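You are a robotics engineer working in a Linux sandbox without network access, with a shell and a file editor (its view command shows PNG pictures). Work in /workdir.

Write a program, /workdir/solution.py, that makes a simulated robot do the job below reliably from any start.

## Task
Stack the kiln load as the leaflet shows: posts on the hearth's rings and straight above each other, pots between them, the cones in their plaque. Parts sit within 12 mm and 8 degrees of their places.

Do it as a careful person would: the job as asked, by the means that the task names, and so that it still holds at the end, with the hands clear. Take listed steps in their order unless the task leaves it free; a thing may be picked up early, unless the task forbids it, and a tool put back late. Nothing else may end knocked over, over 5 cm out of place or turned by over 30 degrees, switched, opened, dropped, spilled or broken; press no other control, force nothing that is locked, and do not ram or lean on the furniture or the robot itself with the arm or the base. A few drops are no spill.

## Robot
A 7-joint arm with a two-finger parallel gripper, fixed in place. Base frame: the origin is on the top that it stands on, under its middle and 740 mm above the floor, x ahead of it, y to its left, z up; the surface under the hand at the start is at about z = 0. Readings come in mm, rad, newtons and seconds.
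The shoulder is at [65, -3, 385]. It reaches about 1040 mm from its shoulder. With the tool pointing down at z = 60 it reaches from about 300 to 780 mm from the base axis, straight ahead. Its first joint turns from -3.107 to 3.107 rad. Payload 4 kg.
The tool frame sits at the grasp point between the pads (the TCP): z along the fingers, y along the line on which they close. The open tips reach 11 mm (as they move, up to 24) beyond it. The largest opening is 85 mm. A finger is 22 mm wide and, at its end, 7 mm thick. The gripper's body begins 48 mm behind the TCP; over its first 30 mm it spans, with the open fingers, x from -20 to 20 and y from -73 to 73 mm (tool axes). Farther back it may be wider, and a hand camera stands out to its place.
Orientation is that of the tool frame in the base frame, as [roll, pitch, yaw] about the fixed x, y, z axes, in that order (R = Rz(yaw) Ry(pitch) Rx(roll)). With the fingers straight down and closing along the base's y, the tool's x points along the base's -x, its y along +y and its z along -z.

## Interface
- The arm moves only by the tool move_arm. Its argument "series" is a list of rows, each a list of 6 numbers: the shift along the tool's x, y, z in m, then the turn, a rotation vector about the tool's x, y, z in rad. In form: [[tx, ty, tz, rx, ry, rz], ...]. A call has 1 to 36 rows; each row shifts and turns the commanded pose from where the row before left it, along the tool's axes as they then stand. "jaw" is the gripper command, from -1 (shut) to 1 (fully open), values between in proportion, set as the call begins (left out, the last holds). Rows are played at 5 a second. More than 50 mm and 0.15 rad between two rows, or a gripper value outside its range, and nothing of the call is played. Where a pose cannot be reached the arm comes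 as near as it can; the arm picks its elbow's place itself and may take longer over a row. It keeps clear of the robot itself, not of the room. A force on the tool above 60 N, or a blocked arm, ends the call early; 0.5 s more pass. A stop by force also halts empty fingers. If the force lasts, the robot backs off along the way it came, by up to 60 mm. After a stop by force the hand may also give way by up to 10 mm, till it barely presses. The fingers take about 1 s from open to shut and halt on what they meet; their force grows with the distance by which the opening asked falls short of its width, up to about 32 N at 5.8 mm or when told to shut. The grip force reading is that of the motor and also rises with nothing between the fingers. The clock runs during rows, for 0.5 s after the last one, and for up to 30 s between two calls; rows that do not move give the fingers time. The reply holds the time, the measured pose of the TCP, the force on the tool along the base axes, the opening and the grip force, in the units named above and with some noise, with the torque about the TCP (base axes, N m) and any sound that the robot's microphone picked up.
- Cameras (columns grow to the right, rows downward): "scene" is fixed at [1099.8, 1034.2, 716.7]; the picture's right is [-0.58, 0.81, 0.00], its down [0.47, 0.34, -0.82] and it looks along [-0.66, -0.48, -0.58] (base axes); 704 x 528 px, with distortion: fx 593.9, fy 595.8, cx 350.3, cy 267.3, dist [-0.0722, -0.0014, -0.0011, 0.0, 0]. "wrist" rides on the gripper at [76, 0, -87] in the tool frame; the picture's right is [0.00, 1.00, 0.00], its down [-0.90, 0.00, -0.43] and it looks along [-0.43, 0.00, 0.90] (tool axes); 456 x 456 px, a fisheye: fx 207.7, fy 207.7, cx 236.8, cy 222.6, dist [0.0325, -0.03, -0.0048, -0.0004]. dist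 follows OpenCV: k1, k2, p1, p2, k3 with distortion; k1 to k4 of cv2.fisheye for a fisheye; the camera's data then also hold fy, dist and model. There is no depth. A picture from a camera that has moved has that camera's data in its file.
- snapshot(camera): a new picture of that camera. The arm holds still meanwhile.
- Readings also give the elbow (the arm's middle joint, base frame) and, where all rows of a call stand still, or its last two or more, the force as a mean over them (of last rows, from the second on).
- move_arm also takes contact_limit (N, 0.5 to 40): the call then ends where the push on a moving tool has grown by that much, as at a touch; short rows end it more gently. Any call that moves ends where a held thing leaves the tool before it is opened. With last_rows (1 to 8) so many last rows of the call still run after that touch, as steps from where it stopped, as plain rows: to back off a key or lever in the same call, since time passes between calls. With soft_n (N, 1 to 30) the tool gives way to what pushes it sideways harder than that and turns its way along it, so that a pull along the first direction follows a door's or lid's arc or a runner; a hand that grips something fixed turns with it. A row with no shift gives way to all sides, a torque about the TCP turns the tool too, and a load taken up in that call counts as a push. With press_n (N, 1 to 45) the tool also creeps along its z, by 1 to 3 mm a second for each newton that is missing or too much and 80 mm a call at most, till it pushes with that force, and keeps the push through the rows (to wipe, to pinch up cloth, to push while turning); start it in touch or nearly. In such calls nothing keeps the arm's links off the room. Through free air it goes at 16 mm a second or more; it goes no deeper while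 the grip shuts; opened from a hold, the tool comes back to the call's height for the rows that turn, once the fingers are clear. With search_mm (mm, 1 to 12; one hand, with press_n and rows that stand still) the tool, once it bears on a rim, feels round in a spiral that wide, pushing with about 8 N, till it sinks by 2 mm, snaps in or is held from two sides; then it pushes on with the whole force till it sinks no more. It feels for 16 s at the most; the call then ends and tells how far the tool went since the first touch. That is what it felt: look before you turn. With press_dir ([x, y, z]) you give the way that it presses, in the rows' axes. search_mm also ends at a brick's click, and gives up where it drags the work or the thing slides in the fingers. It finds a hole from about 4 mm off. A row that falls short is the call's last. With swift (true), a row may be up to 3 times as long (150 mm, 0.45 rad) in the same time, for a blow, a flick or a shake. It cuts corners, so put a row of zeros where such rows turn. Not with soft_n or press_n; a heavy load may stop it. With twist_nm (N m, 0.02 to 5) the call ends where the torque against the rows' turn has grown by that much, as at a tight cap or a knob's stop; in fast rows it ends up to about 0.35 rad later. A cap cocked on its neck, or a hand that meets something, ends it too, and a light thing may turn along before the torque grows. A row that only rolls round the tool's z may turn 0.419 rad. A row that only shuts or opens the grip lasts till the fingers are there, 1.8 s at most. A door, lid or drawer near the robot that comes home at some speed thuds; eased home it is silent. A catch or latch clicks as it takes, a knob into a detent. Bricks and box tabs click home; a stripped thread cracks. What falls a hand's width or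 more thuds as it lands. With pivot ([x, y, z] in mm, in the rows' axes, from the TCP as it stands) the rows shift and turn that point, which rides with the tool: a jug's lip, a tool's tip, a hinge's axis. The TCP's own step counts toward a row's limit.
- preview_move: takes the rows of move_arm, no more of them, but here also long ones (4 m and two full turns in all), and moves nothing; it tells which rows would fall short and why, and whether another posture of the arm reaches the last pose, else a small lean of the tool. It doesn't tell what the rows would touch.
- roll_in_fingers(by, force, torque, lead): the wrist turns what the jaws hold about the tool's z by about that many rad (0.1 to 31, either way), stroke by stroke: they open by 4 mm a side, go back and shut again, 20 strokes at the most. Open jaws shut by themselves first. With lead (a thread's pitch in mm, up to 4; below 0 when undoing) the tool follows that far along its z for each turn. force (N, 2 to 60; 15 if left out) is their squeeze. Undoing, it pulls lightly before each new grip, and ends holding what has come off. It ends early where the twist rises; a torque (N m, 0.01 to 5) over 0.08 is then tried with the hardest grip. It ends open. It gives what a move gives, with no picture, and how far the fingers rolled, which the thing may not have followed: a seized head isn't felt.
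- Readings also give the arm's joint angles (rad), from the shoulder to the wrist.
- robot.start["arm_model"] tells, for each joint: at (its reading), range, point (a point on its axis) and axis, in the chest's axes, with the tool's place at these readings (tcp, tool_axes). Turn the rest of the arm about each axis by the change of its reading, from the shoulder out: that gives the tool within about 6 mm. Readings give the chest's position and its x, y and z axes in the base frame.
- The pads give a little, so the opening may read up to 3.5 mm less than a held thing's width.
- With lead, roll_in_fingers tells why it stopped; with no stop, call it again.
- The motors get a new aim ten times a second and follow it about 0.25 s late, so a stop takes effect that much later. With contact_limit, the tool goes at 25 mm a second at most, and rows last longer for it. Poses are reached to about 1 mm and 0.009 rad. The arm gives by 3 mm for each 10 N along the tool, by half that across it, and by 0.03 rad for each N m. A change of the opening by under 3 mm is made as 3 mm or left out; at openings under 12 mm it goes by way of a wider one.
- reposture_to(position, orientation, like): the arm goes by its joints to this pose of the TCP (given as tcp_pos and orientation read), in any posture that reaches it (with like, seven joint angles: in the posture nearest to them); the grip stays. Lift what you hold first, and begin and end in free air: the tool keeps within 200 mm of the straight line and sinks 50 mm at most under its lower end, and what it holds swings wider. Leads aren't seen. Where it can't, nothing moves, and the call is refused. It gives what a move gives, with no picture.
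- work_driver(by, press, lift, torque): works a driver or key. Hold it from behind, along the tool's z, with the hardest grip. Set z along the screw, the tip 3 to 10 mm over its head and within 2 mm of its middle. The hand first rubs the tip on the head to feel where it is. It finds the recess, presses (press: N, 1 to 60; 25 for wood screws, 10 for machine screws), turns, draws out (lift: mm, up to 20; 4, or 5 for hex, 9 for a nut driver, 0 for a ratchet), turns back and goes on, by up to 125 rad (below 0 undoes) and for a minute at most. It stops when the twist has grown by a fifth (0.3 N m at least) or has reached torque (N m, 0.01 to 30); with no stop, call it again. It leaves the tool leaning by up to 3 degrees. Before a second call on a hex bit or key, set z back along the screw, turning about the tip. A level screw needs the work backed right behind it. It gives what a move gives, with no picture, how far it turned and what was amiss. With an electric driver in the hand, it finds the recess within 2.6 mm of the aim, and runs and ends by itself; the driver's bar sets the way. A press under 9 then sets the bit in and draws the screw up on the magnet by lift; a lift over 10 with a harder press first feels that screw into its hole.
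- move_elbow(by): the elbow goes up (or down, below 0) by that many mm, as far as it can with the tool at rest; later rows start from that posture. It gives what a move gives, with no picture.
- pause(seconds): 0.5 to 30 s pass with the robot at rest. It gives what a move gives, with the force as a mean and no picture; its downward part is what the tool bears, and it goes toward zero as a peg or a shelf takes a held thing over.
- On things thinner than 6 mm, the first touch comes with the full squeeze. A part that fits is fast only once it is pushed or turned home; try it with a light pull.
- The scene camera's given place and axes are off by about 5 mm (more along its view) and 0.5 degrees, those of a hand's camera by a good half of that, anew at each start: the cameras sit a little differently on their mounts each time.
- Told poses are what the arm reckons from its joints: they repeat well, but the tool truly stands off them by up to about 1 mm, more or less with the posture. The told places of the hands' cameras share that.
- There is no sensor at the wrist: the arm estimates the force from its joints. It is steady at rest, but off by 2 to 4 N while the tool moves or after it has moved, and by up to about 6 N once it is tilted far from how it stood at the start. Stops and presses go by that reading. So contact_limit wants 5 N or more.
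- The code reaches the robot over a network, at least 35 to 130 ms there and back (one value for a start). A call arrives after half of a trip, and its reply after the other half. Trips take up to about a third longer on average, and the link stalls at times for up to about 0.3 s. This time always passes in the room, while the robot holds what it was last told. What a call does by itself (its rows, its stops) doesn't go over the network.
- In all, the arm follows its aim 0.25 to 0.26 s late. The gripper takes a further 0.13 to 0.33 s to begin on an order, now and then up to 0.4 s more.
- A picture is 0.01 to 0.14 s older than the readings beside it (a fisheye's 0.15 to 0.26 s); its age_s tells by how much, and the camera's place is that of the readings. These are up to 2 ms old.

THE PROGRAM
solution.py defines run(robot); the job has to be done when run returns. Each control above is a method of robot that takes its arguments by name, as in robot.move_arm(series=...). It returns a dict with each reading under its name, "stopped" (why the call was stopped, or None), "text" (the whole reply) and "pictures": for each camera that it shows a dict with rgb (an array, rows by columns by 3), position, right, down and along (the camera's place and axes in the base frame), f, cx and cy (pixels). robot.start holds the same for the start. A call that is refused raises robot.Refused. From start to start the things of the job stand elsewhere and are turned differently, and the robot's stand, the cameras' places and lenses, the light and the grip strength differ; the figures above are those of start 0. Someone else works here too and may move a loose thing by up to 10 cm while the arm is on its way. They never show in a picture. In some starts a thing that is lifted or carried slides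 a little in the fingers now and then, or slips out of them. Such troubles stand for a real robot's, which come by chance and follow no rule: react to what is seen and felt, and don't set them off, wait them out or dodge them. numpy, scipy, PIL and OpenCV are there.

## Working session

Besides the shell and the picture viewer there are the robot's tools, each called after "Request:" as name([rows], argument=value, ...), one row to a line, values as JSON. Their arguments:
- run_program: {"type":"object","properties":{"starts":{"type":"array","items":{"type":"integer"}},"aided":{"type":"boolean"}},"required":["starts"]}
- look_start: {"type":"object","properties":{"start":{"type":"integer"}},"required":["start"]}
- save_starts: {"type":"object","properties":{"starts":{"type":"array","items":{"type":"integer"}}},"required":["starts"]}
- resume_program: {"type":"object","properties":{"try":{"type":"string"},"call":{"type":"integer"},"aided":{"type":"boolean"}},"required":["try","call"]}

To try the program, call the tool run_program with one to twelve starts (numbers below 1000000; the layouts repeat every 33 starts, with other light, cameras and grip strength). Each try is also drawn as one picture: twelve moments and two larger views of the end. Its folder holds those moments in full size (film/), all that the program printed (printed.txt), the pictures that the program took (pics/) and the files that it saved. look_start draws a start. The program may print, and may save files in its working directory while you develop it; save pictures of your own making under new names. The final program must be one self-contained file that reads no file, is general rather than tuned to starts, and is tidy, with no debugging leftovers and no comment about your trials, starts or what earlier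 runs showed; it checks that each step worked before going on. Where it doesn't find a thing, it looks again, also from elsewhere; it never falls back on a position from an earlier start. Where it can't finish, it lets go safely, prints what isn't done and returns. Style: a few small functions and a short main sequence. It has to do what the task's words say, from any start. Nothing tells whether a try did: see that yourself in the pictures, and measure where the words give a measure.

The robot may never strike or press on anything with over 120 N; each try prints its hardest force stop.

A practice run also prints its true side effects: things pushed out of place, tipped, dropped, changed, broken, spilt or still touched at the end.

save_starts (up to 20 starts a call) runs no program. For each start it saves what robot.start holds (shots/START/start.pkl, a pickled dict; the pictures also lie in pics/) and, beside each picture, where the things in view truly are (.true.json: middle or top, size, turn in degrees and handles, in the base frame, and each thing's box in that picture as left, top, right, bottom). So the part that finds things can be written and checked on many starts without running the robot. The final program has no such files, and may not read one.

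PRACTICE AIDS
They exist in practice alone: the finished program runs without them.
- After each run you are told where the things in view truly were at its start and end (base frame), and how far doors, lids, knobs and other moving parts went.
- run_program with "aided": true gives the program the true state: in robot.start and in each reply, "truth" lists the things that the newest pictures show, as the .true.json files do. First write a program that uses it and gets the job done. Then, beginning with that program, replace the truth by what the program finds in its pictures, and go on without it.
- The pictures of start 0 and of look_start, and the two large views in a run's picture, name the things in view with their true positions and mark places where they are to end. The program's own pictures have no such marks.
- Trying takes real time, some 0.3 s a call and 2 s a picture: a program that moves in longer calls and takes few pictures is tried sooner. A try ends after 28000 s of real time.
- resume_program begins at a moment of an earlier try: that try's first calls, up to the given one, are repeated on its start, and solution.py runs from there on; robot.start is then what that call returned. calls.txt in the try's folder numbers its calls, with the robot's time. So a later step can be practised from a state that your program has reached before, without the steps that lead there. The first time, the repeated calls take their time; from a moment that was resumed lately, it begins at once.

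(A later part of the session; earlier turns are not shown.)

Request:
run_program(starts=[0,3,5,7,13,14,18,20,24,29,2101,2106], aided=true)

```text
start 0: the program ran to its end; ended at 1497 s after 772 calls; force stops 0; side effects: kiln vase was dropped, not set down; kiln vase was dropped, not set down; picture: runs/046_start0/film.png
truly, at the start (base frame, mm): tall kiln post middle [598.0, 325.0, 42.0], turned -180.0 degrees; sake cup middle [745.0, 252.0, 23.0], turned -97.0 degrees; tall kiln post middle [598.0, 400.0, 42.0], turned -180.0 degrees; sake cup middle [668.0, 368.0, 35.0], turned -172.0 degrees; tall kiln post middle [598.0, 475.0, 42.0], turned -180.0 degrees; sake cup middle [663.0, 489.0, 35.0], turned -180.0 degrees; round kiln shelf middle [800.0, 380.0, 56.0], turned -180.0 degrees; short kiln post middle [302.0, 325.0, 32.0], turned 180.0 degrees; sauce dish middle [208.0, 313.0, 26.0], turned -96.0 degrees; short kiln post middle [302.0, 400.0, 32.0], turned 180.0 degrees; sauce dish middle [210.0, 486.0, 26.0], turned -26.0 degrees; short kiln post middle [302.0, 475.0, 32.0], turned -180.0 degrees; sauce dish middle [82.0, 601.0, 26.0], turned 149.0 degrees; round kiln shelf middle [100.0, 380.0, 56.0], turned -180.0 degrees; bud vase middle [706.0, 574.0, 43.0], turned -104.0 degrees; bud vase middle [610.0, 591.0, 43.0], turned 169.0 degrees
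truly, at the end (base frame, mm): sake cup middle [495.0, 375.0, 71.0], turned -82.0 degrees; tall kiln post middle [507.0, 434.0, 78.0], turned -180.0 degrees; sake cup middle [450.0, 453.0, 71.0], turned -157.0 degrees; tall kiln post middle [392.0, 434.0, 78.0], turned -180.0 degrees; sake cup middle [404.0, 374.0, 71.0], turned 90.0 degrees; round kiln shelf middle [449.0, 400.0, 112.0], turned -163.0 degrees; short kiln post middle [392.0, 434.0, 136.0], turned 150.0 degrees; short kiln post middle [507.0, 434.0, 136.0], turned 165.0 degrees; sauce dish middle [450.0, 453.0, 130.0], turned -56.0 degrees; sauce dish middle [495.0, 374.0, 130.0], turned 119.0 degrees; round kiln shelf middle [447.0, 401.0, 160.0], turned 20.0 degrees; bud vase middle [406.0, 373.0, 195.0], turned -166.0 degrees; bud vase middle [494.0, 373.0, 195.0], turned 158.0 degrees; cone plaque middle [450.0, 444.0, 172.0], turned 0.0 degrees; yellow witness cone middle [487.0, 447.0, 204.0], turned 180.0 degrees; orange witness cone middle [450.0, 446.0, 204.0], turned -180.0 degrees
Looking again: staged drop.
Looking again: staged drop.
solution.py:1202: UserWarning: Gimbal lock detected. Setting third angle to zero since it is not possible to uniquely determine all angles.
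  bench.travel(shift(z=ABOVE) @ move.release, carried=thing)
Looking again: stopped in row 3: the arm was blocked; the commanded pose is now the measured one.
Looking again: stopped in row 3: the arm was blocked (hand on something outside); the commanded pose is now the measured one.
Looking again: staged drop.
Looking again: staged drop.
The kiln load is stacked.

start 3: the program ran to its end; ended at 1702 s after 885 calls; force stops 0; side effects: kiln vase was dropped, not set down; kiln vase was dropped, not set down; picture: runs/046_start3/film.png
truly, at the start (base frame, mm): tall kiln post middle [498.0, 325.0, 42.0], turned -180.0 degrees; sake cup middle [563.0, 325.0, 35.0], turned 180.0 degrees; tall kiln post middle [498.0, 400.0, 42.0], turned -180.0 degrees; sake cup middle [567.0, 468.0, 35.0], turned -13.0 degrees; tall kiln post middle [498.0, 475.0, 42.0], turned -180.0 degrees; sake cup middle [628.0, 250.0, 23.0], turned 175.0 degrees; round kiln shelf middle [700.0, 380.0, 56.0], turned -180.0 degrees; short kiln post middle [202.0, 325.0, 32.0], turned 180.0 degrees; sauce dish middle [111.0, 326.0, 26.0], turned 93.0 degrees; short kiln post middle [202.0, 400.0, 32.0], turned 180.0 degrees; sauce dish middle [137.0, 407.0, 26.0], turned -180.0 degrees; short kiln post middle [202.0, 475.0, 32.0], turned -180.0 degrees; sauce dish middle [282.0, 590.0, 26.0], turned -83.0 degrees; round kiln shelf middle [0.0, 380.0, 56.0], turned -180.0 degrees; bud vase middle [569.0, 600.0, 43.0], turned -134.0 degrees; bud vase middle [725.0, 561.0, 43.0], turned -36.0 degrees
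truly, at the end (base frame, mm): round kiln shelf middle [352.0, 400.0, 112.0], turned 95.0 degrees; round kiln shelf middle [346.0, 405.0, 160.0], turned 4.0 degrees; bud vase middle [395.0, 373.0, 195.0], turned -45.0 degrees; bud vase middle [305.0, 373.0, 195.0], turned -45.0 degrees; cone plaque middle [350.0, 443.0, 172.0], turned 180.0 degrees; yellow witness cone middle [-28.0, 520.0, 42.0], turned -9.0 degrees; orange witness cone middle [75.0, 543.0, 42.0], turned -180.0 degrees; purple witness cone middle [20.0, 543.0, 42.0], turned -180.0 degrees; kiln hearth middle [350.0, 400.0, 30.0], turned -180.0 degrees; kiln ware board middle [350.0, 450.0, 26.0], turned -180.0 degrees; kiln leaflet middle [345.0, 126.0, 133.0], turned 172.0 degrees
Looking again: staged drop.
Looking again: staged drop.
Looking again: staged drop.
Looking again: stopped in row 5: the held thing left the tool; the commanded pose is now the measured one.
Looking again: staged drop.
Looking again: the vase is not where it was.
Looking again: stopped in row 5: the held thing left the tool; the commanded pose is now the measured one.
Looking again: the fingers missed the vase.
Looking again: the fingers missed the vase.
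Looking again: the fingers missed the vase.
Looking again: the fingers missed the vase.
Looking again: the fingers missed the vase.
Looking again: the fingers missed the vase.
Not in place: yellow cone, orange cone, purple cone.

start 5: the program ran to its end; ended at 1955 s after 929 calls; force stops 0; side effects: kiln vase broken; picture: runs/046_start5/film.png
truly, at the start (base frame, mm): tall kiln post middle [598.0, 325.0, 42.0], turned -180.0 degrees; sake cup middle [663.0, 302.0, 35.0], turned -114.0 degrees; tall kiln post middle [598.0, 400.0, 42.0], turned -180.0 degrees; sake cup middle [663.0, 407.0, 35.0], turned 180.0 degrees; tall kiln post middle [598.0, 475.0, 42.0], turned -180.0 degrees; sake cup middle [663.0, 489.0, 35.0], turned 180.0 degrees; round kiln shelf middle [800.0, 380.0, 56.0], turned -180.0 degrees; short kiln post middle [302.0, 325.0, 32.0], turned 180.0 degrees; sauce dish middle [167.0, 273.0, 20.0], turned -8.0 degrees; short kiln post middle [302.0, 400.0, 32.0], turned 180.0 degrees; sauce dish middle [237.0, 407.0, 26.0], turned -180.0 degrees; short kiln post middle [302.0, 475.0, 32.0], turned 180.0 degrees; sauce dish middle [237.0, 489.0, 26.0], turned -180.0 degrees; round kiln shelf middle [100.0, 380.0, 56.0], turned -180.0 degrees; bud vase middle [681.0, 595.0, 43.0], turned 82.0 degrees; bud vase middle [531.0, 593.0, 43.0], turned -49.0 degrees
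truly, at the end (base frame, mm): tall kiln post middle [450.0, 335.0, 78.0], turned -165.0 degrees; sake cup middle [450.0, 454.0, 71.0], turned -99.0 degrees; tall kiln post middle [507.0, 435.0, 78.0], turned -180.0 degrees; sake cup middle [495.0, 375.0, 71.0], turned -180.0 degrees; round kiln shelf middle [447.0, 401.0, 112.0], turned -163.0 degrees; sauce dish middle [494.0, 377.0, 130.0], turned -176.0 degrees; short kiln post middle [508.0, 435.0, 136.0], turned 166.0 degrees; sauce dish middle [451.0, 454.0, 130.0], turned -150.0 degrees; round kiln shelf middle [448.0, 401.0, 160.0], turned 24.0 degrees; bud vase middle [698.0, 485.0, 33.0], turned 125.0 degrees; bud vase middle [16573.0, 8584.0, -60738.0], turned -34.0 degrees; cone plaque middle [272.0, 580.0, 20.0], turned 5.0 degrees; yellow witness cone middle [65.0, 543.0, 42.0], turned -180.0 degrees; orange witness cone middle [175.0, 543.0, 42.0], turned -180.0 degrees; purple witness cone middle [129.0, 559.0, 42.0], turned -90.0 degrees; kiln leaflet middle [494.0, 121.0, 133.0], turned -174.0 degrees
Looking again: staged drop.
Looking again: staged drop.
Looking again: staged drop.
Looking again: no free way.
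Looking again: the fingers missed the vase.
Looking again: the arm fell short.
Looking again: the arm fell short.
Looking again: the arm fell short.
Looking again: staged drop.
Looking again: the arm fell short.
Looking again: the arm fell short.
Looking again: the arm fell short.
Looking again: the arm fell short.
Looking again: the arm fell short.
Looking again: the arm fell short.
Looking again: the arm fell short.
Not in place: vase, vase, plaque, yellow cone, orange cone, purple cone.

start 7: the program ran to its end; ended at 1427 s after 706 calls; force stops 0; side effects: kiln vase was dropped, not set down; kiln vase was dropped, not set down; picture: runs/046_start7/film.png
truly, at the start (base frame, mm): tall kiln post middle [598.0, 325.0, 42.0], turned -180.0 degrees; sake cup middle [663.0, 325.0, 35.0], turned 180.0 degrees; tall kiln post middle [607.0, 395.0, 42.0], turned -150.0 degrees; sake cup middle [663.0, 407.0, 35.0], turned -180.0 degrees; tall kiln post middle [598.0, 475.0, 42.0], turned -180.0 degrees; sake cup middle [663.0, 489.0, 35.0], turned -180.0 degrees; round kiln shelf middle [800.0, 380.0, 56.0], turned -180.0 degrees; short kiln post middle [307.0, 316.0, 32.0], turned 133.0 degrees; sauce dish middle [216.0, 330.0, 26.0], turned 53.0 degrees; short kiln post middle [302.0, 400.0, 32.0], turned 180.0 degrees; sauce dish middle [237.0, 407.0, 26.0], turned -180.0 degrees; short kiln post middle [302.0, 475.0, 32.0], turned -180.0 degrees; sauce dish middle [237.0, 489.0, 26.0], turned -180.0 degrees; round kiln shelf middle [100.0, 380.0, 56.0], turned -180.0 degrees; bud vase middle [572.0, 587.0, 43.0], turned -34.0 degrees; bud vase middle [655.0, 591.0, 43.0], turned -163.0 degrees
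truly, at the end (base frame, mm): sake cup middle [405.0, 375.0, 71.0], turned 120.0 degrees; tall kiln post middle [393.0, 434.0, 78.0], turned -165.0 degrees; round kiln shelf middle [450.0, 402.0, 112.0], turned -161.0 degrees; short kiln post middle [393.0, 436.0, 136.0], turned 117.0 degrees; sauce dish middle [405.0, 376.0, 130.0], turned 165.0 degrees; round kiln shelf middle [451.0, 401.0, 160.0], turned 20.0 degrees; bud vase middle [405.0, 374.0, 195.0], turned 62.0 degrees; bud vase middle [495.0, 373.0, 195.0], turned 116.0 degrees; cone plaque middle [450.0, 444.0, 172.0], turned 180.0 degrees; yellow witness cone middle [485.0, 447.0, 204.0], turned -180.0 degrees; orange witness cone middle [448.0, 447.0, 204.0], turned 180.0 degrees; purple witness cone middle [413.0, 446.0, 204.0], turned -180.0 degrees; kiln hearth middle [450.0, 400.0, 30.0], turned -180.0 degrees; kiln ware board middle [450.0, 450.0, 26.0], turned -180.0 degrees; kiln leaflet middle [491.0, 113.0, 133.0], turned -178.0 degrees
Looking again: staged drop.
Looking again: staged drop.
Looking again: staged drop.
Looking again: staged drop.
Looking again: the arm fell short.
The kiln load is stacked.

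start 13: the program ran to its end; ended at 1238 s after 658 calls; force stops 0; side effects: kiln vase was dropped, not set down; kiln vase was dropped, not set down; picture: runs/046_start13/film.png
truly, at the start (base frame, mm): tall kiln post middle [548.0, 325.0, 42.0], turned -180.0 degrees; sake cup middle [613.0, 325.0, 35.0], turned 180.0 degrees; tall kiln post middle [536.0, 391.0, 42.0], turned -62.0 degrees; sake cup middle [621.0, 411.0, 35.0], turned -102.0 degrees; tall kiln post middle [548.0, 475.0, 42.0], turned -180.0 degrees; sake cup middle [616.0, 518.0, 35.0], turned -87.0 degrees; round kiln shelf middle [750.0, 380.0, 56.0], turned -180.0 degrees; short kiln post middle [242.0, 344.0, 32.0], turned 97.0 degrees; sauce dish middle [170.0, 318.0, 26.0], turned 42.0 degrees; short kiln post middle [252.0, 400.0, 32.0], turned 180.0 degrees; sauce dish middle [187.0, 407.0, 26.0], turned -180.0 degrees; short kiln post middle [252.0, 475.0, 32.0], turned 180.0 degrees; sauce dish middle [187.0, 489.0, 26.0], turned -180.0 degrees; round kiln shelf middle [50.0, 380.0, 56.0], turned -180.0 degrees; bud vase middle [606.0, 583.0, 43.0], turned 164.0 degrees; bud vase middle [756.0, 609.0, 43.0], turned -95.0 degrees
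truly, at the end (base frame, mm): sake cup middle [354.0, 374.0, 71.0], turned -165.0 degrees; tall kiln post middle [343.0, 434.0, 78.0], turned -47.0 degrees; round kiln shelf middle [399.0, 401.0, 112.0], turned -162.0 degrees; short kiln post middle [343.0, 435.0, 136.0], turned 82.0 degrees; sauce dish middle [354.0, 374.0, 130.0], turned 150.0 degrees; round kiln shelf middle [405.0, 404.0, 160.0], turned 20.0 degrees; bud vase middle [444.0, 373.0, 195.0], turned -106.0 degrees; bud vase middle [355.0, 373.0, 195.0], turned 29.0 degrees; cone plaque middle [400.0, 443.0, 172.0], turned 180.0 degrees; yellow witness cone middle [436.0, 445.0, 204.0], turned -179.0 degrees; orange witness cone middle [401.0, 446.0, 204.0], turned -180.0 degrees; purple witness cone middle [365.0, 446.0, 204.0], turned 180.0 degrees; kiln hearth middle [400.0, 400.0, 30.0], turned -180.0 degrees; kiln ware board middle [400.0, 450.0, 26.0], turned -180.0 degrees; kiln leaflet middle [458.0, 112.0, 133.0], turned -165.0 degrees
Looking again: stopped in row 7: the held thing left the tool; the commanded pose is now the measured one.
Looking again: staged drop.
Looking again: staged drop.
Looking again: staged drop.
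Looking again: staged drop.
The kiln load is stacked.

start 14: the program ran to its end; ended at 1553 s after 800 calls; force stops 0; side effects: kiln vase was dropped, not set down; kiln vase was dropped, not set down; picture: runs/046_start14/film.png
truly, at the start (base frame, mm): tall kiln post middle [539.0, 319.0, 42.0], turned 6.0 degrees; sake cup middle [609.0, 305.0, 35.0], turned 89.0 degrees; tall kiln post middle [548.0, 400.0, 42.0], turned -180.0 degrees; sake cup middle [613.0, 407.0, 35.0], turned 180.0 degrees; tall kiln post middle [548.0, 475.0, 42.0], turned -180.0 degrees; sake cup middle [613.0, 489.0, 35.0], turned -180.0 degrees; round kiln shelf middle [750.0, 380.0, 56.0], turned -180.0 degrees; short kiln post middle [252.0, 325.0, 32.0], turned 180.0 degrees; sauce dish middle [142.0, 273.0, 20.0], turned -81.0 degrees; short kiln post middle [252.0, 400.0, 32.0], turned 180.0 degrees; sauce dish middle [187.0, 407.0, 26.0], turned -180.0 degrees; short kiln post middle [242.0, 468.0, 32.0], turned 102.0 degrees; sauce dish middle [187.0, 489.0, 26.0], turned -180.0 degrees; round kiln shelf middle [50.0, 380.0, 56.0], turned -180.0 degrees; bud vase middle [634.0, 568.0, 43.0], turned -65.0 degrees; bud vase middle [748.0, 560.0, 43.0], turned 159.0 degrees
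truly, at the end (base frame, mm): sake cup middle [354.0, 374.0, 71.0], turned 104.0 degrees; tall kiln post middle [343.0, 434.0, 78.0], turned -165.0 degrees; round kiln shelf middle [400.0, 400.0, 112.0], turned -166.0 degrees; short kiln post middle [342.0, 434.0, 136.0], turned 150.0 degrees; sauce dish middle [354.0, 374.0, 130.0], turned 150.0 degrees; round kiln shelf middle [400.0, 401.0, 160.0], turned 21.0 degrees; bud vase middle [356.0, 372.0, 195.0], turned 103.0 degrees; bud vase middle [443.0, 373.0, 195.0], turned 120.0 degrees; cone plaque middle [402.0, 443.0, 172.0], turned 180.0 degrees; yellow witness cone middle [439.0, 445.0, 204.0], turned 179.0 degrees; orange witness cone middle [402.0, 446.0, 204.0], turned 180.0 degrees; purple witness cone middle [366.0, 445.0, 204.0], turned -180.0 degrees; kiln hearth middle [400.0, 400.0, 30.0], turned -180.0 degrees; kiln ware board middle [400.0, 450.0, 26.0], turned -180.0 degrees; kiln leaflet middle [448.0, 112.0, 133.0], turned -174.0 degrees
Looking again: the cup is not where it was.
Looking again: staged drop.
Looking again: staged drop.
Looking again: staged drop.
Looking again: staged drop.
Looking again: stopped in row 3: the held thing left the tool; the commanded pose is now the measured one.
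The kiln load is stacked.

start 18: the program ran to its end; ended at 1066 s after 547 calls; force stops 0; side effects: none; picture: runs/046_start18/film.png
truly, at the start (base frame, mm): tall kiln post middle [602.0, 313.0, 42.0], turned 65.0 degrees; sake cup middle [663.0, 325.0, 35.0], turned -180.0 degrees; tall kiln post middle [598.0, 400.0, 42.0], turned -180.0 degrees; sake cup middle [663.0, 407.0, 35.0], turned -180.0 degrees; tall kiln post middle [598.0, 475.0, 42.0], turned -180.0 degrees; sake cup middle [663.0, 489.0, 35.0], turned -180.0 degrees; round kiln shelf middle [800.0, 380.0, 56.0], turned -180.0 degrees; short kiln post middle [302.0, 325.0, 32.0], turned 180.0 degrees; sauce dish middle [205.0, 294.0, 26.0], turned -81.0 degrees; short kiln post middle [302.0, 400.0, 32.0], turned 180.0 degrees; sauce dish middle [237.0, 407.0, 26.0], turned -180.0 degrees; short kiln post middle [302.0, 475.0, 32.0], turned -180.0 degrees; sauce dish middle [74.0, 629.0, 20.0], turned 55.0 degrees; round kiln shelf middle [100.0, 380.0, 56.0], turned -180.0 degrees; bud vase middle [838.0, 565.0, 43.0], turned -33.0 degrees; bud vase middle [673.0, 578.0, 43.0], turned -172.0 degrees
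truly, at the end (base frame, mm): tall kiln post middle [508.0, 434.0, 78.0], turned -180.0 degrees; sake cup middle [495.0, 374.0, 71.0], turned 180.0 degrees; round kiln shelf middle [448.0, 401.0, 112.0], turned -163.0 degrees; sauce dish middle [496.0, 374.0, 130.0], turned -110.0 degrees; short kiln post middle [507.0, 435.0, 136.0], turned 165.0 degrees; round kiln shelf middle [450.0, 400.0, 160.0], turned 27.0 degrees; bud vase middle [815.0, 473.0, 33.0], turned -87.0 degrees; bud vase middle [649.0, 430.0, 33.0], turned 132.0 degrees; cone plaque middle [285.0, 565.0, 20.0], turned -180.0 degrees; yellow witness cone middle [65.0, 543.0, 42.0], turned -180.0 degrees; orange witness cone middle [175.0, 543.0, 42.0], turned -180.0 degrees; purple witness cone middle [120.0, 543.0, 42.0], turned -180.0 degrees; kiln hearth middle [450.0, 400.0, 30.0], turned -180.0 degrees; kiln ware board middle [450.0, 450.0, 26.0], turned -180.0 degrees; kiln leaflet middle [431.0, 115.0, 133.0], turned -176.0 degrees
Looking again: staged drop.
Looking again: staged drop.
Looking again: the fingers missed the vase.
Looking again: the fingers missed the vase.
Looking again: the fingers missed the vase.
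Looking again: the fingers missed the vase.
Looking again: the fingers missed the vase.
Looking again: the fingers missed the vase.
Not in place: vase, vase, plaque, yellow cone, orange cone, purple cone.

start 20: the program ran to its end; ended at 2063 s after 954 calls; force stops 0; side effects: kiln vase was dropped, not set down; kiln vase was dropped, not set down; picture: runs/046_start20/film.png
truly, at the start (base frame, mm): tall kiln post middle [591.0, 337.0, 42.0], turned 57.0 degrees; sake cup middle [663.0, 325.0, 35.0], turned 180.0 degrees; tall kiln post middle [598.0, 400.0, 42.0], turned -180.0 degrees; sake cup middle [663.0, 407.0, 35.0], turned -180.0 degrees; tall kiln post middle [598.0, 475.0, 42.0], turned -180.0 degrees; sake cup middle [725.0, 517.0, 35.0], turned -79.0 degrees; round kiln shelf middle [800.0, 380.0, 56.0], turned -180.0 degrees; short kiln post middle [302.0, 325.0, 32.0], turned 180.0 degrees; sauce dish middle [229.0, 316.0, 26.0], turned -118.0 degrees; short kiln post middle [305.0, 420.0, 32.0], turned 163.0 degrees; sauce dish middle [234.0, 466.0, 26.0], turned 115.0 degrees; short kiln post middle [302.0, 475.0, 32.0], turned -180.0 degrees; sauce dish middle [138.0, 606.0, 26.0], turned -134.0 degrees; round kiln shelf middle [100.0, 380.0, 56.0], turned -180.0 degrees; bud vase middle [712.0, 612.0, 43.0], turned 83.0 degrees; bud vase middle [592.0, 602.0, 43.0], turned -171.0 degrees
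truly, at the end (base frame, mm): sake cup middle [450.0, 453.0, 71.0], turned -165.0 degrees; sake cup middle [405.0, 376.0, 71.0], turned 120.0 degrees; tall kiln post middle [393.0, 434.0, 78.0], turned -179.0 degrees; round kiln shelf middle [449.0, 400.0, 112.0], turned -169.0 degrees; short kiln post middle [394.0, 435.0, 136.0], turned 150.0 degrees; sauce dish middle [404.0, 375.0, 130.0], turned -177.0 degrees; round kiln shelf middle [451.0, 403.0, 160.0], turned 18.0 degrees; bud vase middle [406.0, 374.0, 195.0], turned 61.0 degrees; bud vase middle [496.0, 375.0, 195.0], turned 81.0 degrees; cone plaque middle [451.0, 444.0, 172.0], turned -180.0 degrees; yellow witness cone middle [485.0, 448.0, 204.0], turned 180.0 degrees; orange witness cone middle [453.0, 444.0, 204.0], turned 60.0 degrees; purple witness cone middle [412.0, 444.0, 204.0], turned -60.0 degrees; kiln hearth middle [450.0, 400.0, 30.0], turned -180.0 degrees; kiln ware board middle [450.0, 450.0, 26.0], turned -180.0 degrees; kiln leaflet middle [521.0, 121.0, 133.0], turned -177.0 degrees
Looking again: staged drop.
Looking again: staged drop.
Looking again: staged drop.
Looking again: the arm fell short.
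Looking again: the arm fell short.
Looking again: staged drop.
Looking again: the arm fell short.
Looking again: the arm fell short.
Looking again: no free way.
Looking again: no free way.
Looking again: the vase is not where it was.
Looking again: the vase is not where it was.
The kiln load is stacked.

start 24: the program ran to its end; ended at 1413 s after 724 calls; force stops 0; side effects: kiln vase was dropped, not set down; kiln vase was dropped, not set down; picture: runs/046_start24/film.png
truly, at the start (base frame, mm): tall kiln post middle [608.0, 317.0, 42.0], turned 179.0 degrees; sake cup middle [663.0, 325.0, 35.0], turned 180.0 degrees; tall kiln post middle [598.0, 400.0, 42.0], turned -180.0 degrees; sake cup middle [663.0, 407.0, 35.0], turned -180.0 degrees; tall kiln post middle [598.0, 475.0, 42.0], turned -180.0 degrees; sake cup middle [665.0, 517.0, 35.0], turned -172.0 degrees; round kiln shelf middle [800.0, 380.0, 56.0], turned -180.0 degrees; short kiln post middle [302.0, 325.0, 32.0], turned 180.0 degrees; sauce dish middle [212.0, 369.0, 26.0], turned 173.0 degrees; short kiln post middle [302.0, 400.0, 32.0], turned 180.0 degrees; sauce dish middle [398.0, 598.0, 26.0], turned -22.0 degrees; short kiln post middle [304.0, 460.0, 32.0], turned 96.0 degrees; sauce dish middle [126.0, 628.0, 20.0], turned -27.0 degrees; round kiln shelf middle [100.0, 380.0, 56.0], turned -180.0 degrees; bud vase middle [735.0, 591.0, 43.0], turned 49.0 degrees; bud vase middle [830.0, 585.0, 43.0], turned 34.0 degrees
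truly, at the end (base frame, mm): sake cup middle [497.0, 375.0, 71.0], turned -127.0 degrees; round kiln shelf middle [448.0, 400.0, 112.0], turned -169.0 degrees; sauce dish middle [496.0, 373.0, 130.0], turned 82.0 degrees; round kiln shelf middle [451.0, 398.0, 160.0], turned 24.0 degrees; bud vase middle [495.0, 373.0, 195.0], turned 108.0 degrees; bud vase middle [814.0, 476.0, 34.0], turned 12.0 degrees; cone plaque middle [285.0, 565.0, 20.0], turned -180.0 degrees; yellow witness cone middle [65.0, 543.0, 42.0], turned -180.0 degrees; orange witness cone middle [175.0, 543.0, 42.0], turned -180.0 degrees; purple witness cone middle [115.0, 520.0, 42.0], turned -45.0 degrees; kiln hearth middle [450.0, 400.0, 30.0], turned -180.0 degrees; kiln ware board middle [450.0, 450.0, 26.0], turned -180.0 degrees; kiln leaflet middle [545.0, 132.0, 133.0], turned -178.0 degrees
Looking again: staged drop.
Looking again: staged drop.
Looking again: the fingers missed the vase.
Looking again: staged drop.
Looking again: staged drop.
Looking again: the arm fell short.
Looking again: no vase was found that can be brought to its place.
Looking again: the arm fell short.
Looking again: no vase was found that can be brought to its place.
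Looking again: the arm fell short.
Looking again: no vase was found that can be brought to its place.
Looking again: no vase was found that can be brought to its place.
Looking again: no vase was found that can be brought to its place.
Not in place: vase, plaque, yellow cone, orange cone, purple cone.

start 29: the program ran to its end; ended at 1333 s after 717 calls; force stops 0; side effects: kiln vase was dropped, not set down; kiln vase was dropped, not set down; picture: runs/046_start29/film.png
truly, at the start (base frame, mm): tall kiln post middle [598.0, 225.0, 42.0], turned -180.0 degrees; sake cup middle [663.0, 225.0, 35.0], turned 180.0 degrees; tall kiln post middle [598.0, 300.0, 42.0], turned -180.0 degrees; sake cup middle [662.0, 291.0, 35.0], turned -11.0 degrees; tall kiln post middle [598.0, 375.0, 42.0], turned -180.0 degrees; sake cup middle [663.0, 389.0, 35.0], turned -180.0 degrees; round kiln shelf middle [800.0, 280.0, 56.0], turned -180.0 degrees; short kiln post middle [302.0, 225.0, 32.0], turned 180.0 degrees; sauce dish middle [213.0, 203.0, 26.0], turned 156.0 degrees; short kiln post middle [302.0, 300.0, 32.0], turned 180.0 degrees; sauce dish middle [214.0, 309.0, 26.0], turned -22.0 degrees; short kiln post middle [302.0, 375.0, 32.0], turned -180.0 degrees; sauce dish middle [237.0, 389.0, 26.0], turned -180.0 degrees; round kiln shelf middle [100.0, 280.0, 56.0], turned -180.0 degrees; bud vase middle [838.0, 450.0, 43.0], turned 84.0 degrees; bud vase middle [696.0, 513.0, 43.0], turned 138.0 degrees
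truly, at the end (base frame, mm): tall kiln post middle [392.0, 335.0, 78.0], turned -165.0 degrees; sake cup middle [405.0, 274.0, 71.0], turned -11.0 degrees; round kiln shelf middle [449.0, 301.0, 112.0], turned -160.0 degrees; short kiln post middle [391.0, 334.0, 136.0], turned 165.0 degrees; sauce dish middle [404.0, 274.0, 130.0], turned -82.0 degrees; round kiln shelf middle [449.0, 301.0, 160.0], turned 21.0 degrees; bud vase middle [404.0, 273.0, 195.0], turned 74.0 degrees; bud vase middle [494.0, 273.0, 195.0], turned 159.0 degrees; cone plaque middle [451.0, 344.0, 172.0], turned 0.0 degrees; yellow witness cone middle [487.0, 349.0, 204.0], turned 180.0 degrees; orange witness cone middle [450.0, 347.0, 204.0], turned -180.0 degrees; purple witness cone middle [414.0, 347.0, 204.0], turned 180.0 degrees; kiln hearth middle [450.0, 300.0, 30.0], turned -180.0 degrees; kiln ware board middle [450.0, 350.0, 26.0], turned -180.0 degrees; kiln leaflet middle [479.0, 38.0, 133.0], turned -175.0 degrees
Looking again: the short post is not where it was.
Looking again: staged drop.
Looking again: staged drop.
Looking again: staged drop.
Looking again: staged drop.
The kiln load is stacked.

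start 2101: the program ran to its end; ended at 1348 s after 699 calls; force stops 0; side effects: kiln vase was dropped, not set down; kiln vase was dropped, not set down; picture: runs/046_start2101/film.png
truly, at the start (base frame, mm): tall kiln post middle [598.0, 325.0, 42.0], turned -180.0 degrees; sake cup middle [663.0, 325.0, 35.0], turned 180.0 degrees; tall kiln post middle [598.0, 400.0, 42.0], turned -180.0 degrees; sake cup middle [663.0, 407.0, 35.0], turned -180.0 degrees; tall kiln post middle [598.0, 475.0, 42.0], turned -180.0 degrees; sake cup middle [692.0, 512.0, 35.0], turned 97.0 degrees; round kiln shelf middle [800.0, 380.0, 56.0], turned -180.0 degrees; short kiln post middle [302.0, 325.0, 32.0], turned 180.0 degrees; sauce dish middle [218.0, 294.0, 26.0], turned 3.0 degrees; short kiln post middle [302.0, 400.0, 32.0], turned 180.0 degrees; sauce dish middle [330.0, 629.0, 20.0], turned 172.0 degrees; short kiln post middle [302.0, 475.0, 32.0], turned -180.0 degrees; sauce dish middle [414.0, 596.0, 26.0], turned -22.0 degrees; round kiln shelf middle [100.0, 380.0, 56.0], turned -180.0 degrees; bud vase middle [688.0, 590.0, 43.0], turned 165.0 degrees; bud vase middle [751.0, 583.0, 43.0], turned -93.0 degrees
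truly, at the end (base frame, mm): tall kiln post middle [507.0, 434.0, 78.0], turned -180.0 degrees; sake cup middle [404.0, 374.0, 71.0], turned 120.0 degrees; tall kiln post middle [391.0, 434.0, 78.0], turned -180.0 degrees; round kiln shelf middle [450.0, 400.0, 112.0], turned -157.0 degrees; short kiln post middle [392.0, 435.0, 136.0], turned 150.0 degrees; short kiln post middle [507.0, 434.0, 136.0], turned 165.0 degrees; sauce dish middle [449.0, 454.0, 130.0], turned -38.0 degrees; round kiln shelf middle [445.0, 395.0, 160.0], turned 26.0 degrees; bud vase middle [406.0, 373.0, 195.0], turned 16.0 degrees; bud vase middle [492.0, 370.0, 195.0], turned -50.0 degrees; cone plaque middle [451.0, 444.0, 172.0], turned -180.0 degrees; yellow witness cone middle [487.0, 448.0, 204.0], turned 180.0 degrees; orange witness cone middle [452.0, 447.0, 204.0], turned 180.0 degrees; purple witness cone middle [416.0, 448.0, 204.0], turned 179.0 degrees; kiln hearth middle [450.0, 400.0, 30.0], turned 180.0 degrees; kiln ware board middle [450.0, 450.0, 26.0], turned 180.0 degrees
Looking again: the arm fell short.
Looking again: staged drop.
Looking again: staged drop.
Looking again: staged drop.
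Looking again: staged drop.
The kiln load is stacked.

start 2106: the program ran to its end; ended at 1384 s after 719 calls; force stops 0; side effects: kiln vase was dropped, not set down; kiln vase was dropped, not set down; picture: runs/046_start2106/film.png
truly, at the start (base frame, mm): tall kiln post middle [548.0, 325.0, 42.0], turned -180.0 degrees; sake cup middle [613.0, 325.0, 35.0], turned 180.0 degrees; tall kiln post middle [548.0, 400.0, 42.0], turned -180.0 degrees; sake cup middle [613.0, 407.0, 35.0], turned -180.0 degrees; tall kiln post middle [548.0, 475.0, 42.0], turned -180.0 degrees; sake cup middle [613.0, 489.0, 35.0], turned -180.0 degrees; round kiln shelf middle [750.0, 380.0, 56.0], turned -180.0 degrees; short kiln post middle [252.0, 325.0, 32.0], turned 180.0 degrees; sauce dish middle [187.0, 325.0, 26.0], turned -180.0 degrees; short kiln post middle [252.0, 400.0, 32.0], turned 180.0 degrees; sauce dish middle [159.0, 460.0, 26.0], turned -59.0 degrees; short kiln post middle [252.0, 475.0, 32.0], turned -180.0 degrees; sauce dish middle [422.0, 575.0, 26.0], turned 147.0 degrees; round kiln shelf middle [50.0, 380.0, 56.0], turned -180.0 degrees; bud vase middle [535.0, 603.0, 43.0], turned 29.0 degrees; bud vase middle [723.0, 595.0, 43.0], turned -118.0 degrees
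truly, at the end (base frame, mm): sake cup middle [354.0, 374.0, 71.0], turned -139.0 degrees; tall kiln post middle [342.0, 434.0, 78.0], turned -165.0 degrees; round kiln shelf middle [403.0, 402.0, 112.0], turned 104.0 degrees; short kiln post middle [343.0, 435.0, 136.0], turned 150.0 degrees; sauce dish middle [354.0, 373.0, 130.0], turned -104.0 degrees; round kiln shelf middle [398.0, 401.0, 160.0], turned 18.0 degrees; bud vase middle [356.0, 374.0, 195.0], turned 29.0 degrees; bud vase middle [445.0, 374.0, 195.0], turned -57.0 degrees; cone plaque middle [401.0, 443.0, 172.0], turned -180.0 degrees; yellow witness cone middle [434.0, 440.0, 204.0], turned -59.0 degrees; orange witness cone middle [401.0, 445.0, 204.0], turned -180.0 degrees; purple witness cone middle [365.0, 444.0, 204.0], turned -180.0 degrees; kiln hearth middle [400.0, 400.0, 30.0], turned 180.0 degrees; kiln ware board middle [400.0, 450.0, 26.0], turned 180.0 degrees; kiln leaflet middle [372.0, 112.0, 133.0], turned -171.0 degrees
Looking again: the cup is not where it was.
Looking again: staged drop.
Looking again: staged drop.
Looking again: staged drop.
Looking again: staged drop.
Looking again: the orange cone did not come to stand.
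The kiln load is stacked.
```

```bash
cd /workdir && cp tmp/final_v15.py solution.py; for d in runs/046_*; do echo "== $d"; grep -E 'VDROP|GAP|Trace|Error' $d/log.txt; done
```

```text
== runs/046_start0
   GAP 1.8 shelf with short post call 166
   GAP 1.8 shelf with short post call 184
   GAP 0.2 shelf with short post call 202
   GAP -3.1 shelf with dish call 220
   GAP -3.2 shelf with dish call 238
   GAP -3.1 shelf with dish call 256
VDROP [201.0, -10.0, 153.0] -> [([174.0, -88.0, 22.0], 83)]
VDROP [216.0, -26.0, 153.0] -> [([231.0, 19.0, 22.0], 83)]
   GAP -10.1 leaflet with vase call 375
   GAP 2.0 leaflet with vase call 376
   GAP -23.1 fixture with vase call 383
   GAP -10.1 leaflet with vase call 424
   GAP 1.7 leaflet with vase call 425
   GAP -23.2 fixture with vase call 432
   GAP -10.1 leaflet with vase call 472
   GAP -8.0 fixture with vase call 473
   GAP -12.0 leaflet with vase call 477
VDROP [349.0, -30.0, 153.0] -> [([284.0, 79.0, 21.0], 105), ([91.0, -78.0, 22.0], 83)]
   GAP 1.0 fixture with vase call 548
   GAP -2.0 fixture with vase call 572
VDROP [-248.0, -27.0, 152.0] -> [([-179.0, 39.0, 22.0], 83)]
   GAP -4.9 plaque with vase call 667
   GAP -7.2 shelf with plaque call 707
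   GAP -8.5 plaque with yellow cone call 725
   GAP -8.5 plaque with orange cone call 743
   GAP -8.5 plaque with purple cone call 761
== runs/046_start13
   GAP 1.8 shelf with short post call 194
   GAP 1.8 shelf with short post call 212
   GAP 0.2 shelf with short post call 230
   GAP -3.4 shelf with dish call 248
   GAP -3.1 shelf with dish call 267
   GAP -4.7 shelf with dish call 285
VDROP [205.0, -18.0, 153.0] -> [([164.0, -79.0, 22.0], 83)]
VDROP [236.0, 8.0, 155.0] -> [([274.0, -26.0, 21.0], 105)]
   GAP -2.0 fixture with vase call 402
VDROP [-155.0, -77.0, 152.0] -> [([-155.0, -20.0, 21.0], 105)]
VDROP [-248.0, -66.0, 152.0] -> [([-209.0, 1.0, 21.0], 105)]
   GAP -1.7 fixture with vase call 556
   GAP -7.2 shelf with plaque call 593
   GAP -8.5 plaque with yellow cone call 611
   GAP -8.5 plaque with orange cone call 629
   GAP -8.5 plaque with purple cone call 647
== runs/046_start14
   GAP 1.8 shelf with short post call 189
   GAP 1.8 shelf with short post call 207
   GAP 0.2 shelf with short post call 225
   GAP -3.4 shelf with dish call 243
   GAP -3.1 shelf with dish call 262
   GAP -0.7 shelf with dish call 282
VDROP [194.0, -33.0, 153.0] -> [([161.0, -101.0, 22.0], 83)]
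VDROP [227.0, -41.0, 155.0] -> [([207.0, -35.0, 31.0], 0)]
VDROP [206.0, -37.0, 151.0] -> [([154.0, -106.0, 22.0], 83), ([265.0, -162.0, 9.0], 85)]
VDROP [-155.0, -75.0, 152.0] -> [([-211.0, -38.0, 21.0], 105)]
   GAP -1.6 fixture with vase call 593
   GAP -1.6 fixture with vase call 641
   GAP -0.8 fixture with vase call 693
   GAP -7.2 shelf with plaque call 733
   GAP -8.5 plaque with yellow cone call 751
   GAP -8.5 plaque with yellow cone call 753
   GAP -8.5 plaque with orange cone call 771
   GAP -8.5 plaque with purple cone call 789
== runs/046_start18
   GAP 1.8 shelf with short post call 165
   GAP 1.8 shelf with short post call 183
   GAP 0.2 shelf with short post call 201
   GAP -3.4 shelf with dish call 219
   GAP -0.8 shelf with dish call 239
   GAP -3.2 shelf with dish call 258
   GAP 0.9 dish with shelf call 298
   GAP 0.9 dish with shelf call 299
VDROP [183.0, -23.0, 153.0] -> [([199.0, 29.0, 21.0], 105)]
VDROP [307.0, 63.0, 158.0] -> [([367.0, 72.0, 21.0], 105)]
== runs/046_start20
   GAP 1.8 shelf with short post call 170
   GAP 1.8 shelf with short post call 188
   GAP 0.2 shelf with short post call 206
   GAP -3.1 shelf with dish call 224
   GAP -4.7 shelf with dish call 242
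   GAP -3.1 shelf with dish call 260
VDROP [222.0, 1.0, 153.0] -> [([204.0, 1.0, 31.0], 0)]
VDROP [205.0, 1.0, 152.0] -> [([243.0, 45.0, 21.0], 105)]
VDROP [343.0, 60.0, 155.0] -> [([255.0, -7.0, 21.0], 105)]
   GAP -9.7 shelf with vase call 459
   GAP -9.7 shelf with vase call 461
VDROP [-153.0, -76.0, 152.0] -> [([-14.0, -152.0, 10.0], 83)]
   GAP -26.6 fixture with vase call 631
   GAP -25.6 fixture with vase call 664
   GAP -2.7 fixture with vase call 701
   GAP -2.2 shelf with vase call 839
   GAP -2.2 shelf with vase call 841
   GAP -2.0 fixture with vase call 853
   GAP -7.2 shelf with plaque call 889
   GAP -8.5 plaque with yellow cone call 907
   GAP -8.5 plaque with orange cone call 925
   GAP -8.5 plaque with purple cone call 943
== runs/046_start2101
   GAP -21.7 fixture with shelf call 145
   GAP 1.8 shelf with short post call 206
   GAP 1.8 shelf with short post call 224
   GAP 0.2 shelf with short post call 242
   GAP -3.1 shelf with dish call 260
   GAP -0.7 shelf with dish call 280
   GAP -4.9 shelf with dish call 299
VDROP [198.0, -11.0, 153.0] -> [([174.0, 40.0, 22.0], 83)]
VDROP [221.0, -19.0, 155.0] -> [([266.0, 0.0, 22.0], 83)]
   GAP -3.1 fixture with vase call 416
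VDROP [-159.0, -71.0, 152.0] -> [([-188.0, -22.0, 21.0], 105)]
   GAP -1.5 fixture with vase call 494
VDROP [-158.0, 51.0, 151.0] -> [([-160.0, -43.0, 22.0], 83)]
   GAP -2.0 fixture with vase call 557
   GAP -5.2 shelf with vase call 582
   GAP -5.2 shelf with vase call 584
   GAP -2.3 shelf with vase call 587
   GAP -3.0 shelf with vase call 589
   GAP -7.2 shelf with plaque call 632
   GAP -8.5 plaque with yellow cone call 650
   GAP -8.5 plaque with orange cone call 668
   GAP -8.5 plaque with purple cone call 686
== runs/046_start2106
   GAP 1.8 shelf with short post call 192
   GAP 1.8 shelf with short post call 210
   GAP 0.2 shelf with short post call 228
   GAP -3.3 shelf with dish call 246
   GAP -3.4 shelf with dish call 265
   GAP -5.0 shelf with dish call 283
VDROP [175.0, 2.0, 152.0] -> [([142.0, -68.0, 22.0], 83)]
VDROP [202.0, -6.0, 155.0] -> [([229.0, 45.0, 21.0], 105)]
VDROP [238.0, -66.0, 151.0] -> [([218.0, -61.0, 31.0], 0)]
VDROP [217.0, -62.0, 151.0] -> [([260.0, -74.0, 21.0], 105)]
   GAP 1.7 fixture with vase call 486
   GAP -1.7 fixture with vase call 547
   GAP -7.2 shelf with plaque call 583
   GAP -8.5 plaque with yellow cone call 601
   GAP -8.5 plaque with orange cone call 619
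   GAP -8.5 plaque with orange cone call 621
   GAP -8.5 plaque with orange cone call 623
   GAP -8.5 plaque with orange cone call 625
   GAP -8.5 plaque with orange cone call 627
   GAP -8.5 plaque with orange cone call 629
   GAP -8.5 plaque with orange cone call 631
   GAP -8.5 plaque with orange cone call 633
   GAP -8.5 plaque with orange cone call 635
   GAP -8.5 plaque with orange cone call 637
   GAP -8.5 plaque with orange cone call 639
   GAP -8.5 plaque with orange cone call 641
   GAP -8.5 plaque with orange cone call 643
   GAP -8.5 plaque with orange cone call 645
   GAP -24.2 fixture with orange cone call 649
   GAP -8.5 plaque with orange cone call 684
   GAP -8.5 plaque with orange cone call 686
   GAP -8.5 plaque with orange cone call 688
   GAP -8.5 plaque with purple cone call 706
   GAP -8.5 plaque with purple cone call 708
== runs/046_start24
   GAP 1.8 shelf with short post call 185
   GAP 1.8 shelf with short post call 203
   GAP 0.2 shelf with short post call 221
   GAP -3.2 shelf with dish call 239
   GAP -0.7 shelf with dish call 259
   GAP -3.1 shelf with dish call 277
VDROP [205.0, -11.0, 155.0] -> [([175.0, 66.0, 22.0], 83)]
VDROP [299.0, 84.0, 158.0] -> [([368.0, 56.0, 21.0], 105)]
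VDROP [-157.0, -74.0, 152.0] -> [([-192.0, -78.0, 22.0], 83)]
VDROP [-200.0, 51.0, 151.0] -> [([-139.0, 97.0, 22.0], 83)]
   GAP 0.6 shelf with vase call 523
   GAP 0.6 shelf with vase call 525
   GAP -1.5 fixture with vase call 535
== runs/046_start29
   GAP 1.8 shelf with short post call 167
   GAP 0.2 shelf with short post call 209
   GAP -0.6 shelf with short post call 227
   GAP -3.4 shelf with dish call 245
   GAP -4.8 shelf with dish call 264
   GAP -4.8 shelf with dish call 282
VDROP [207.0, 12.0, 153.0] -> [([186.0, 10.0, 31.0], 0)]
VDROP [186.0, 10.0, 151.0] -> [([173.0, 7.0, 31.0], 0)]
VDROP [172.0, 7.0, 151.0] -> [([123.0, -132.0, 10.0], 83)]
VDROP [268.0, 49.0, 155.0] -> [([301.0, 93.0, 21.0], 105)]
   GAP -3.6 vase with vase call 561
   GAP -3.8 vase with vase call 563
   GAP -9.2 vase with vase call 568
   GAP -9.2 vase with vase call 570
   GAP 0.2 vase with vase call 580
   GAP 0.0 vase with vase call 582
   GAP -1.7 fixture with vase call 594
   GAP -7.2 shelf with plaque call 651
   GAP -8.5 plaque with yellow cone call 669
   GAP -8.5 plaque with orange cone call 688
   GAP -8.5 plaque with purple cone call 706
== runs/046_start3
   GAP 1.8 shelf with short post call 168
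   GAP 0.2 shelf with short post call 186
   GAP 0.2 shelf with short post call 204
   GAP -3.2 shelf with dish call 222
   GAP -3.2 shelf with dish call 240
   GAP -3.2 shelf with dish call 258
VDROP [179.0, -1.0, 152.0] -> [([112.0, -56.0, 22.0], 83)]
VDROP [254.0, 59.0, 155.0] -> [([345.0, 59.0, 31.0], 180)]
   GAP -6.4 shelf with vase call 364
   GAP -6.4 shelf with vase call 366
   GAP 1.2 hearth with vase call 371
   GAP 1.2 hearth with vase call 372
VDROP [197.0, -65.0, 151.0] -> [([99.0, -156.0, 10.0], 83)]
VDROP [163.0, -66.0, 151.0] -> [([201.0, -26.0, 21.0], 105)]
   GAP -0.0 fixture with vase call 563
   GAP 0.0 fixture with vase call 564
   GAP -5.8 fixture with vase call 820
   GAP -7.2 shelf with plaque call 880
== runs/046_start5
   GAP 1.8 shelf with short post call 166
   GAP 1.8 shelf with short post call 184
   GAP 0.2 shelf with short post call 202
   GAP -3.1 shelf with dish call 220
   GAP -3.4 shelf with dish call 238
   GAP -0.8 shelf with dish call 260
VDROP [202.0, -8.0, 152.0] -> [([240.0, -47.0, 22.0], 83)]
VDROP [191.0, 43.0, 153.0] -> [([252.0, 74.0, 21.0], 105)]
VDROP [-157.0, -72.0, 152.0] -> [([-205.0, -47.0, 21.0], 105)]
   GAP -24.4 fixture with vase call 426
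   GAP -1.6 fixture with vase call 595
VDROP [-357.0, 1.0, 153.0] -> [([16140.0, 8150.0, -60750.0], 86)]
== runs/046_start7
   GAP 1.8 cup with shelf call 160
   GAP 1.8 cup with shelf call 161
   GAP 1.8 shelf with short post call 190
   GAP 1.8 shelf with short post call 208
   GAP 0.2 shelf with short post call 226
   GAP -3.1 shelf with dish call 244
   GAP -3.4 shelf with dish call 262
   GAP -3.2 shelf with dish call 280
VDROP [203.0, -15.0, 152.0] -> [([155.0, 36.0, 21.0], 105)]
VDROP [245.0, -10.0, 153.0] -> [([258.0, 54.0, 21.0], 105)]
   GAP -1.5 fixture with vase call 420
VDROP [-153.0, -75.0, 152.0] -> [([-134.0, -67.0, 31.0], 0)]
VDROP [-134.0, -66.0, 155.0] -> [([-180.0, -71.0, 22.0], 83)]
   GAP -4.8 fixture with vase call 535
   GAP -7.2 shelf with plaque call 639
   GAP -8.5 plaque with yellow cone call 657
   GAP -8.5 plaque with orange cone call 676
   GAP -8.5 plaque with purple cone call 694
```

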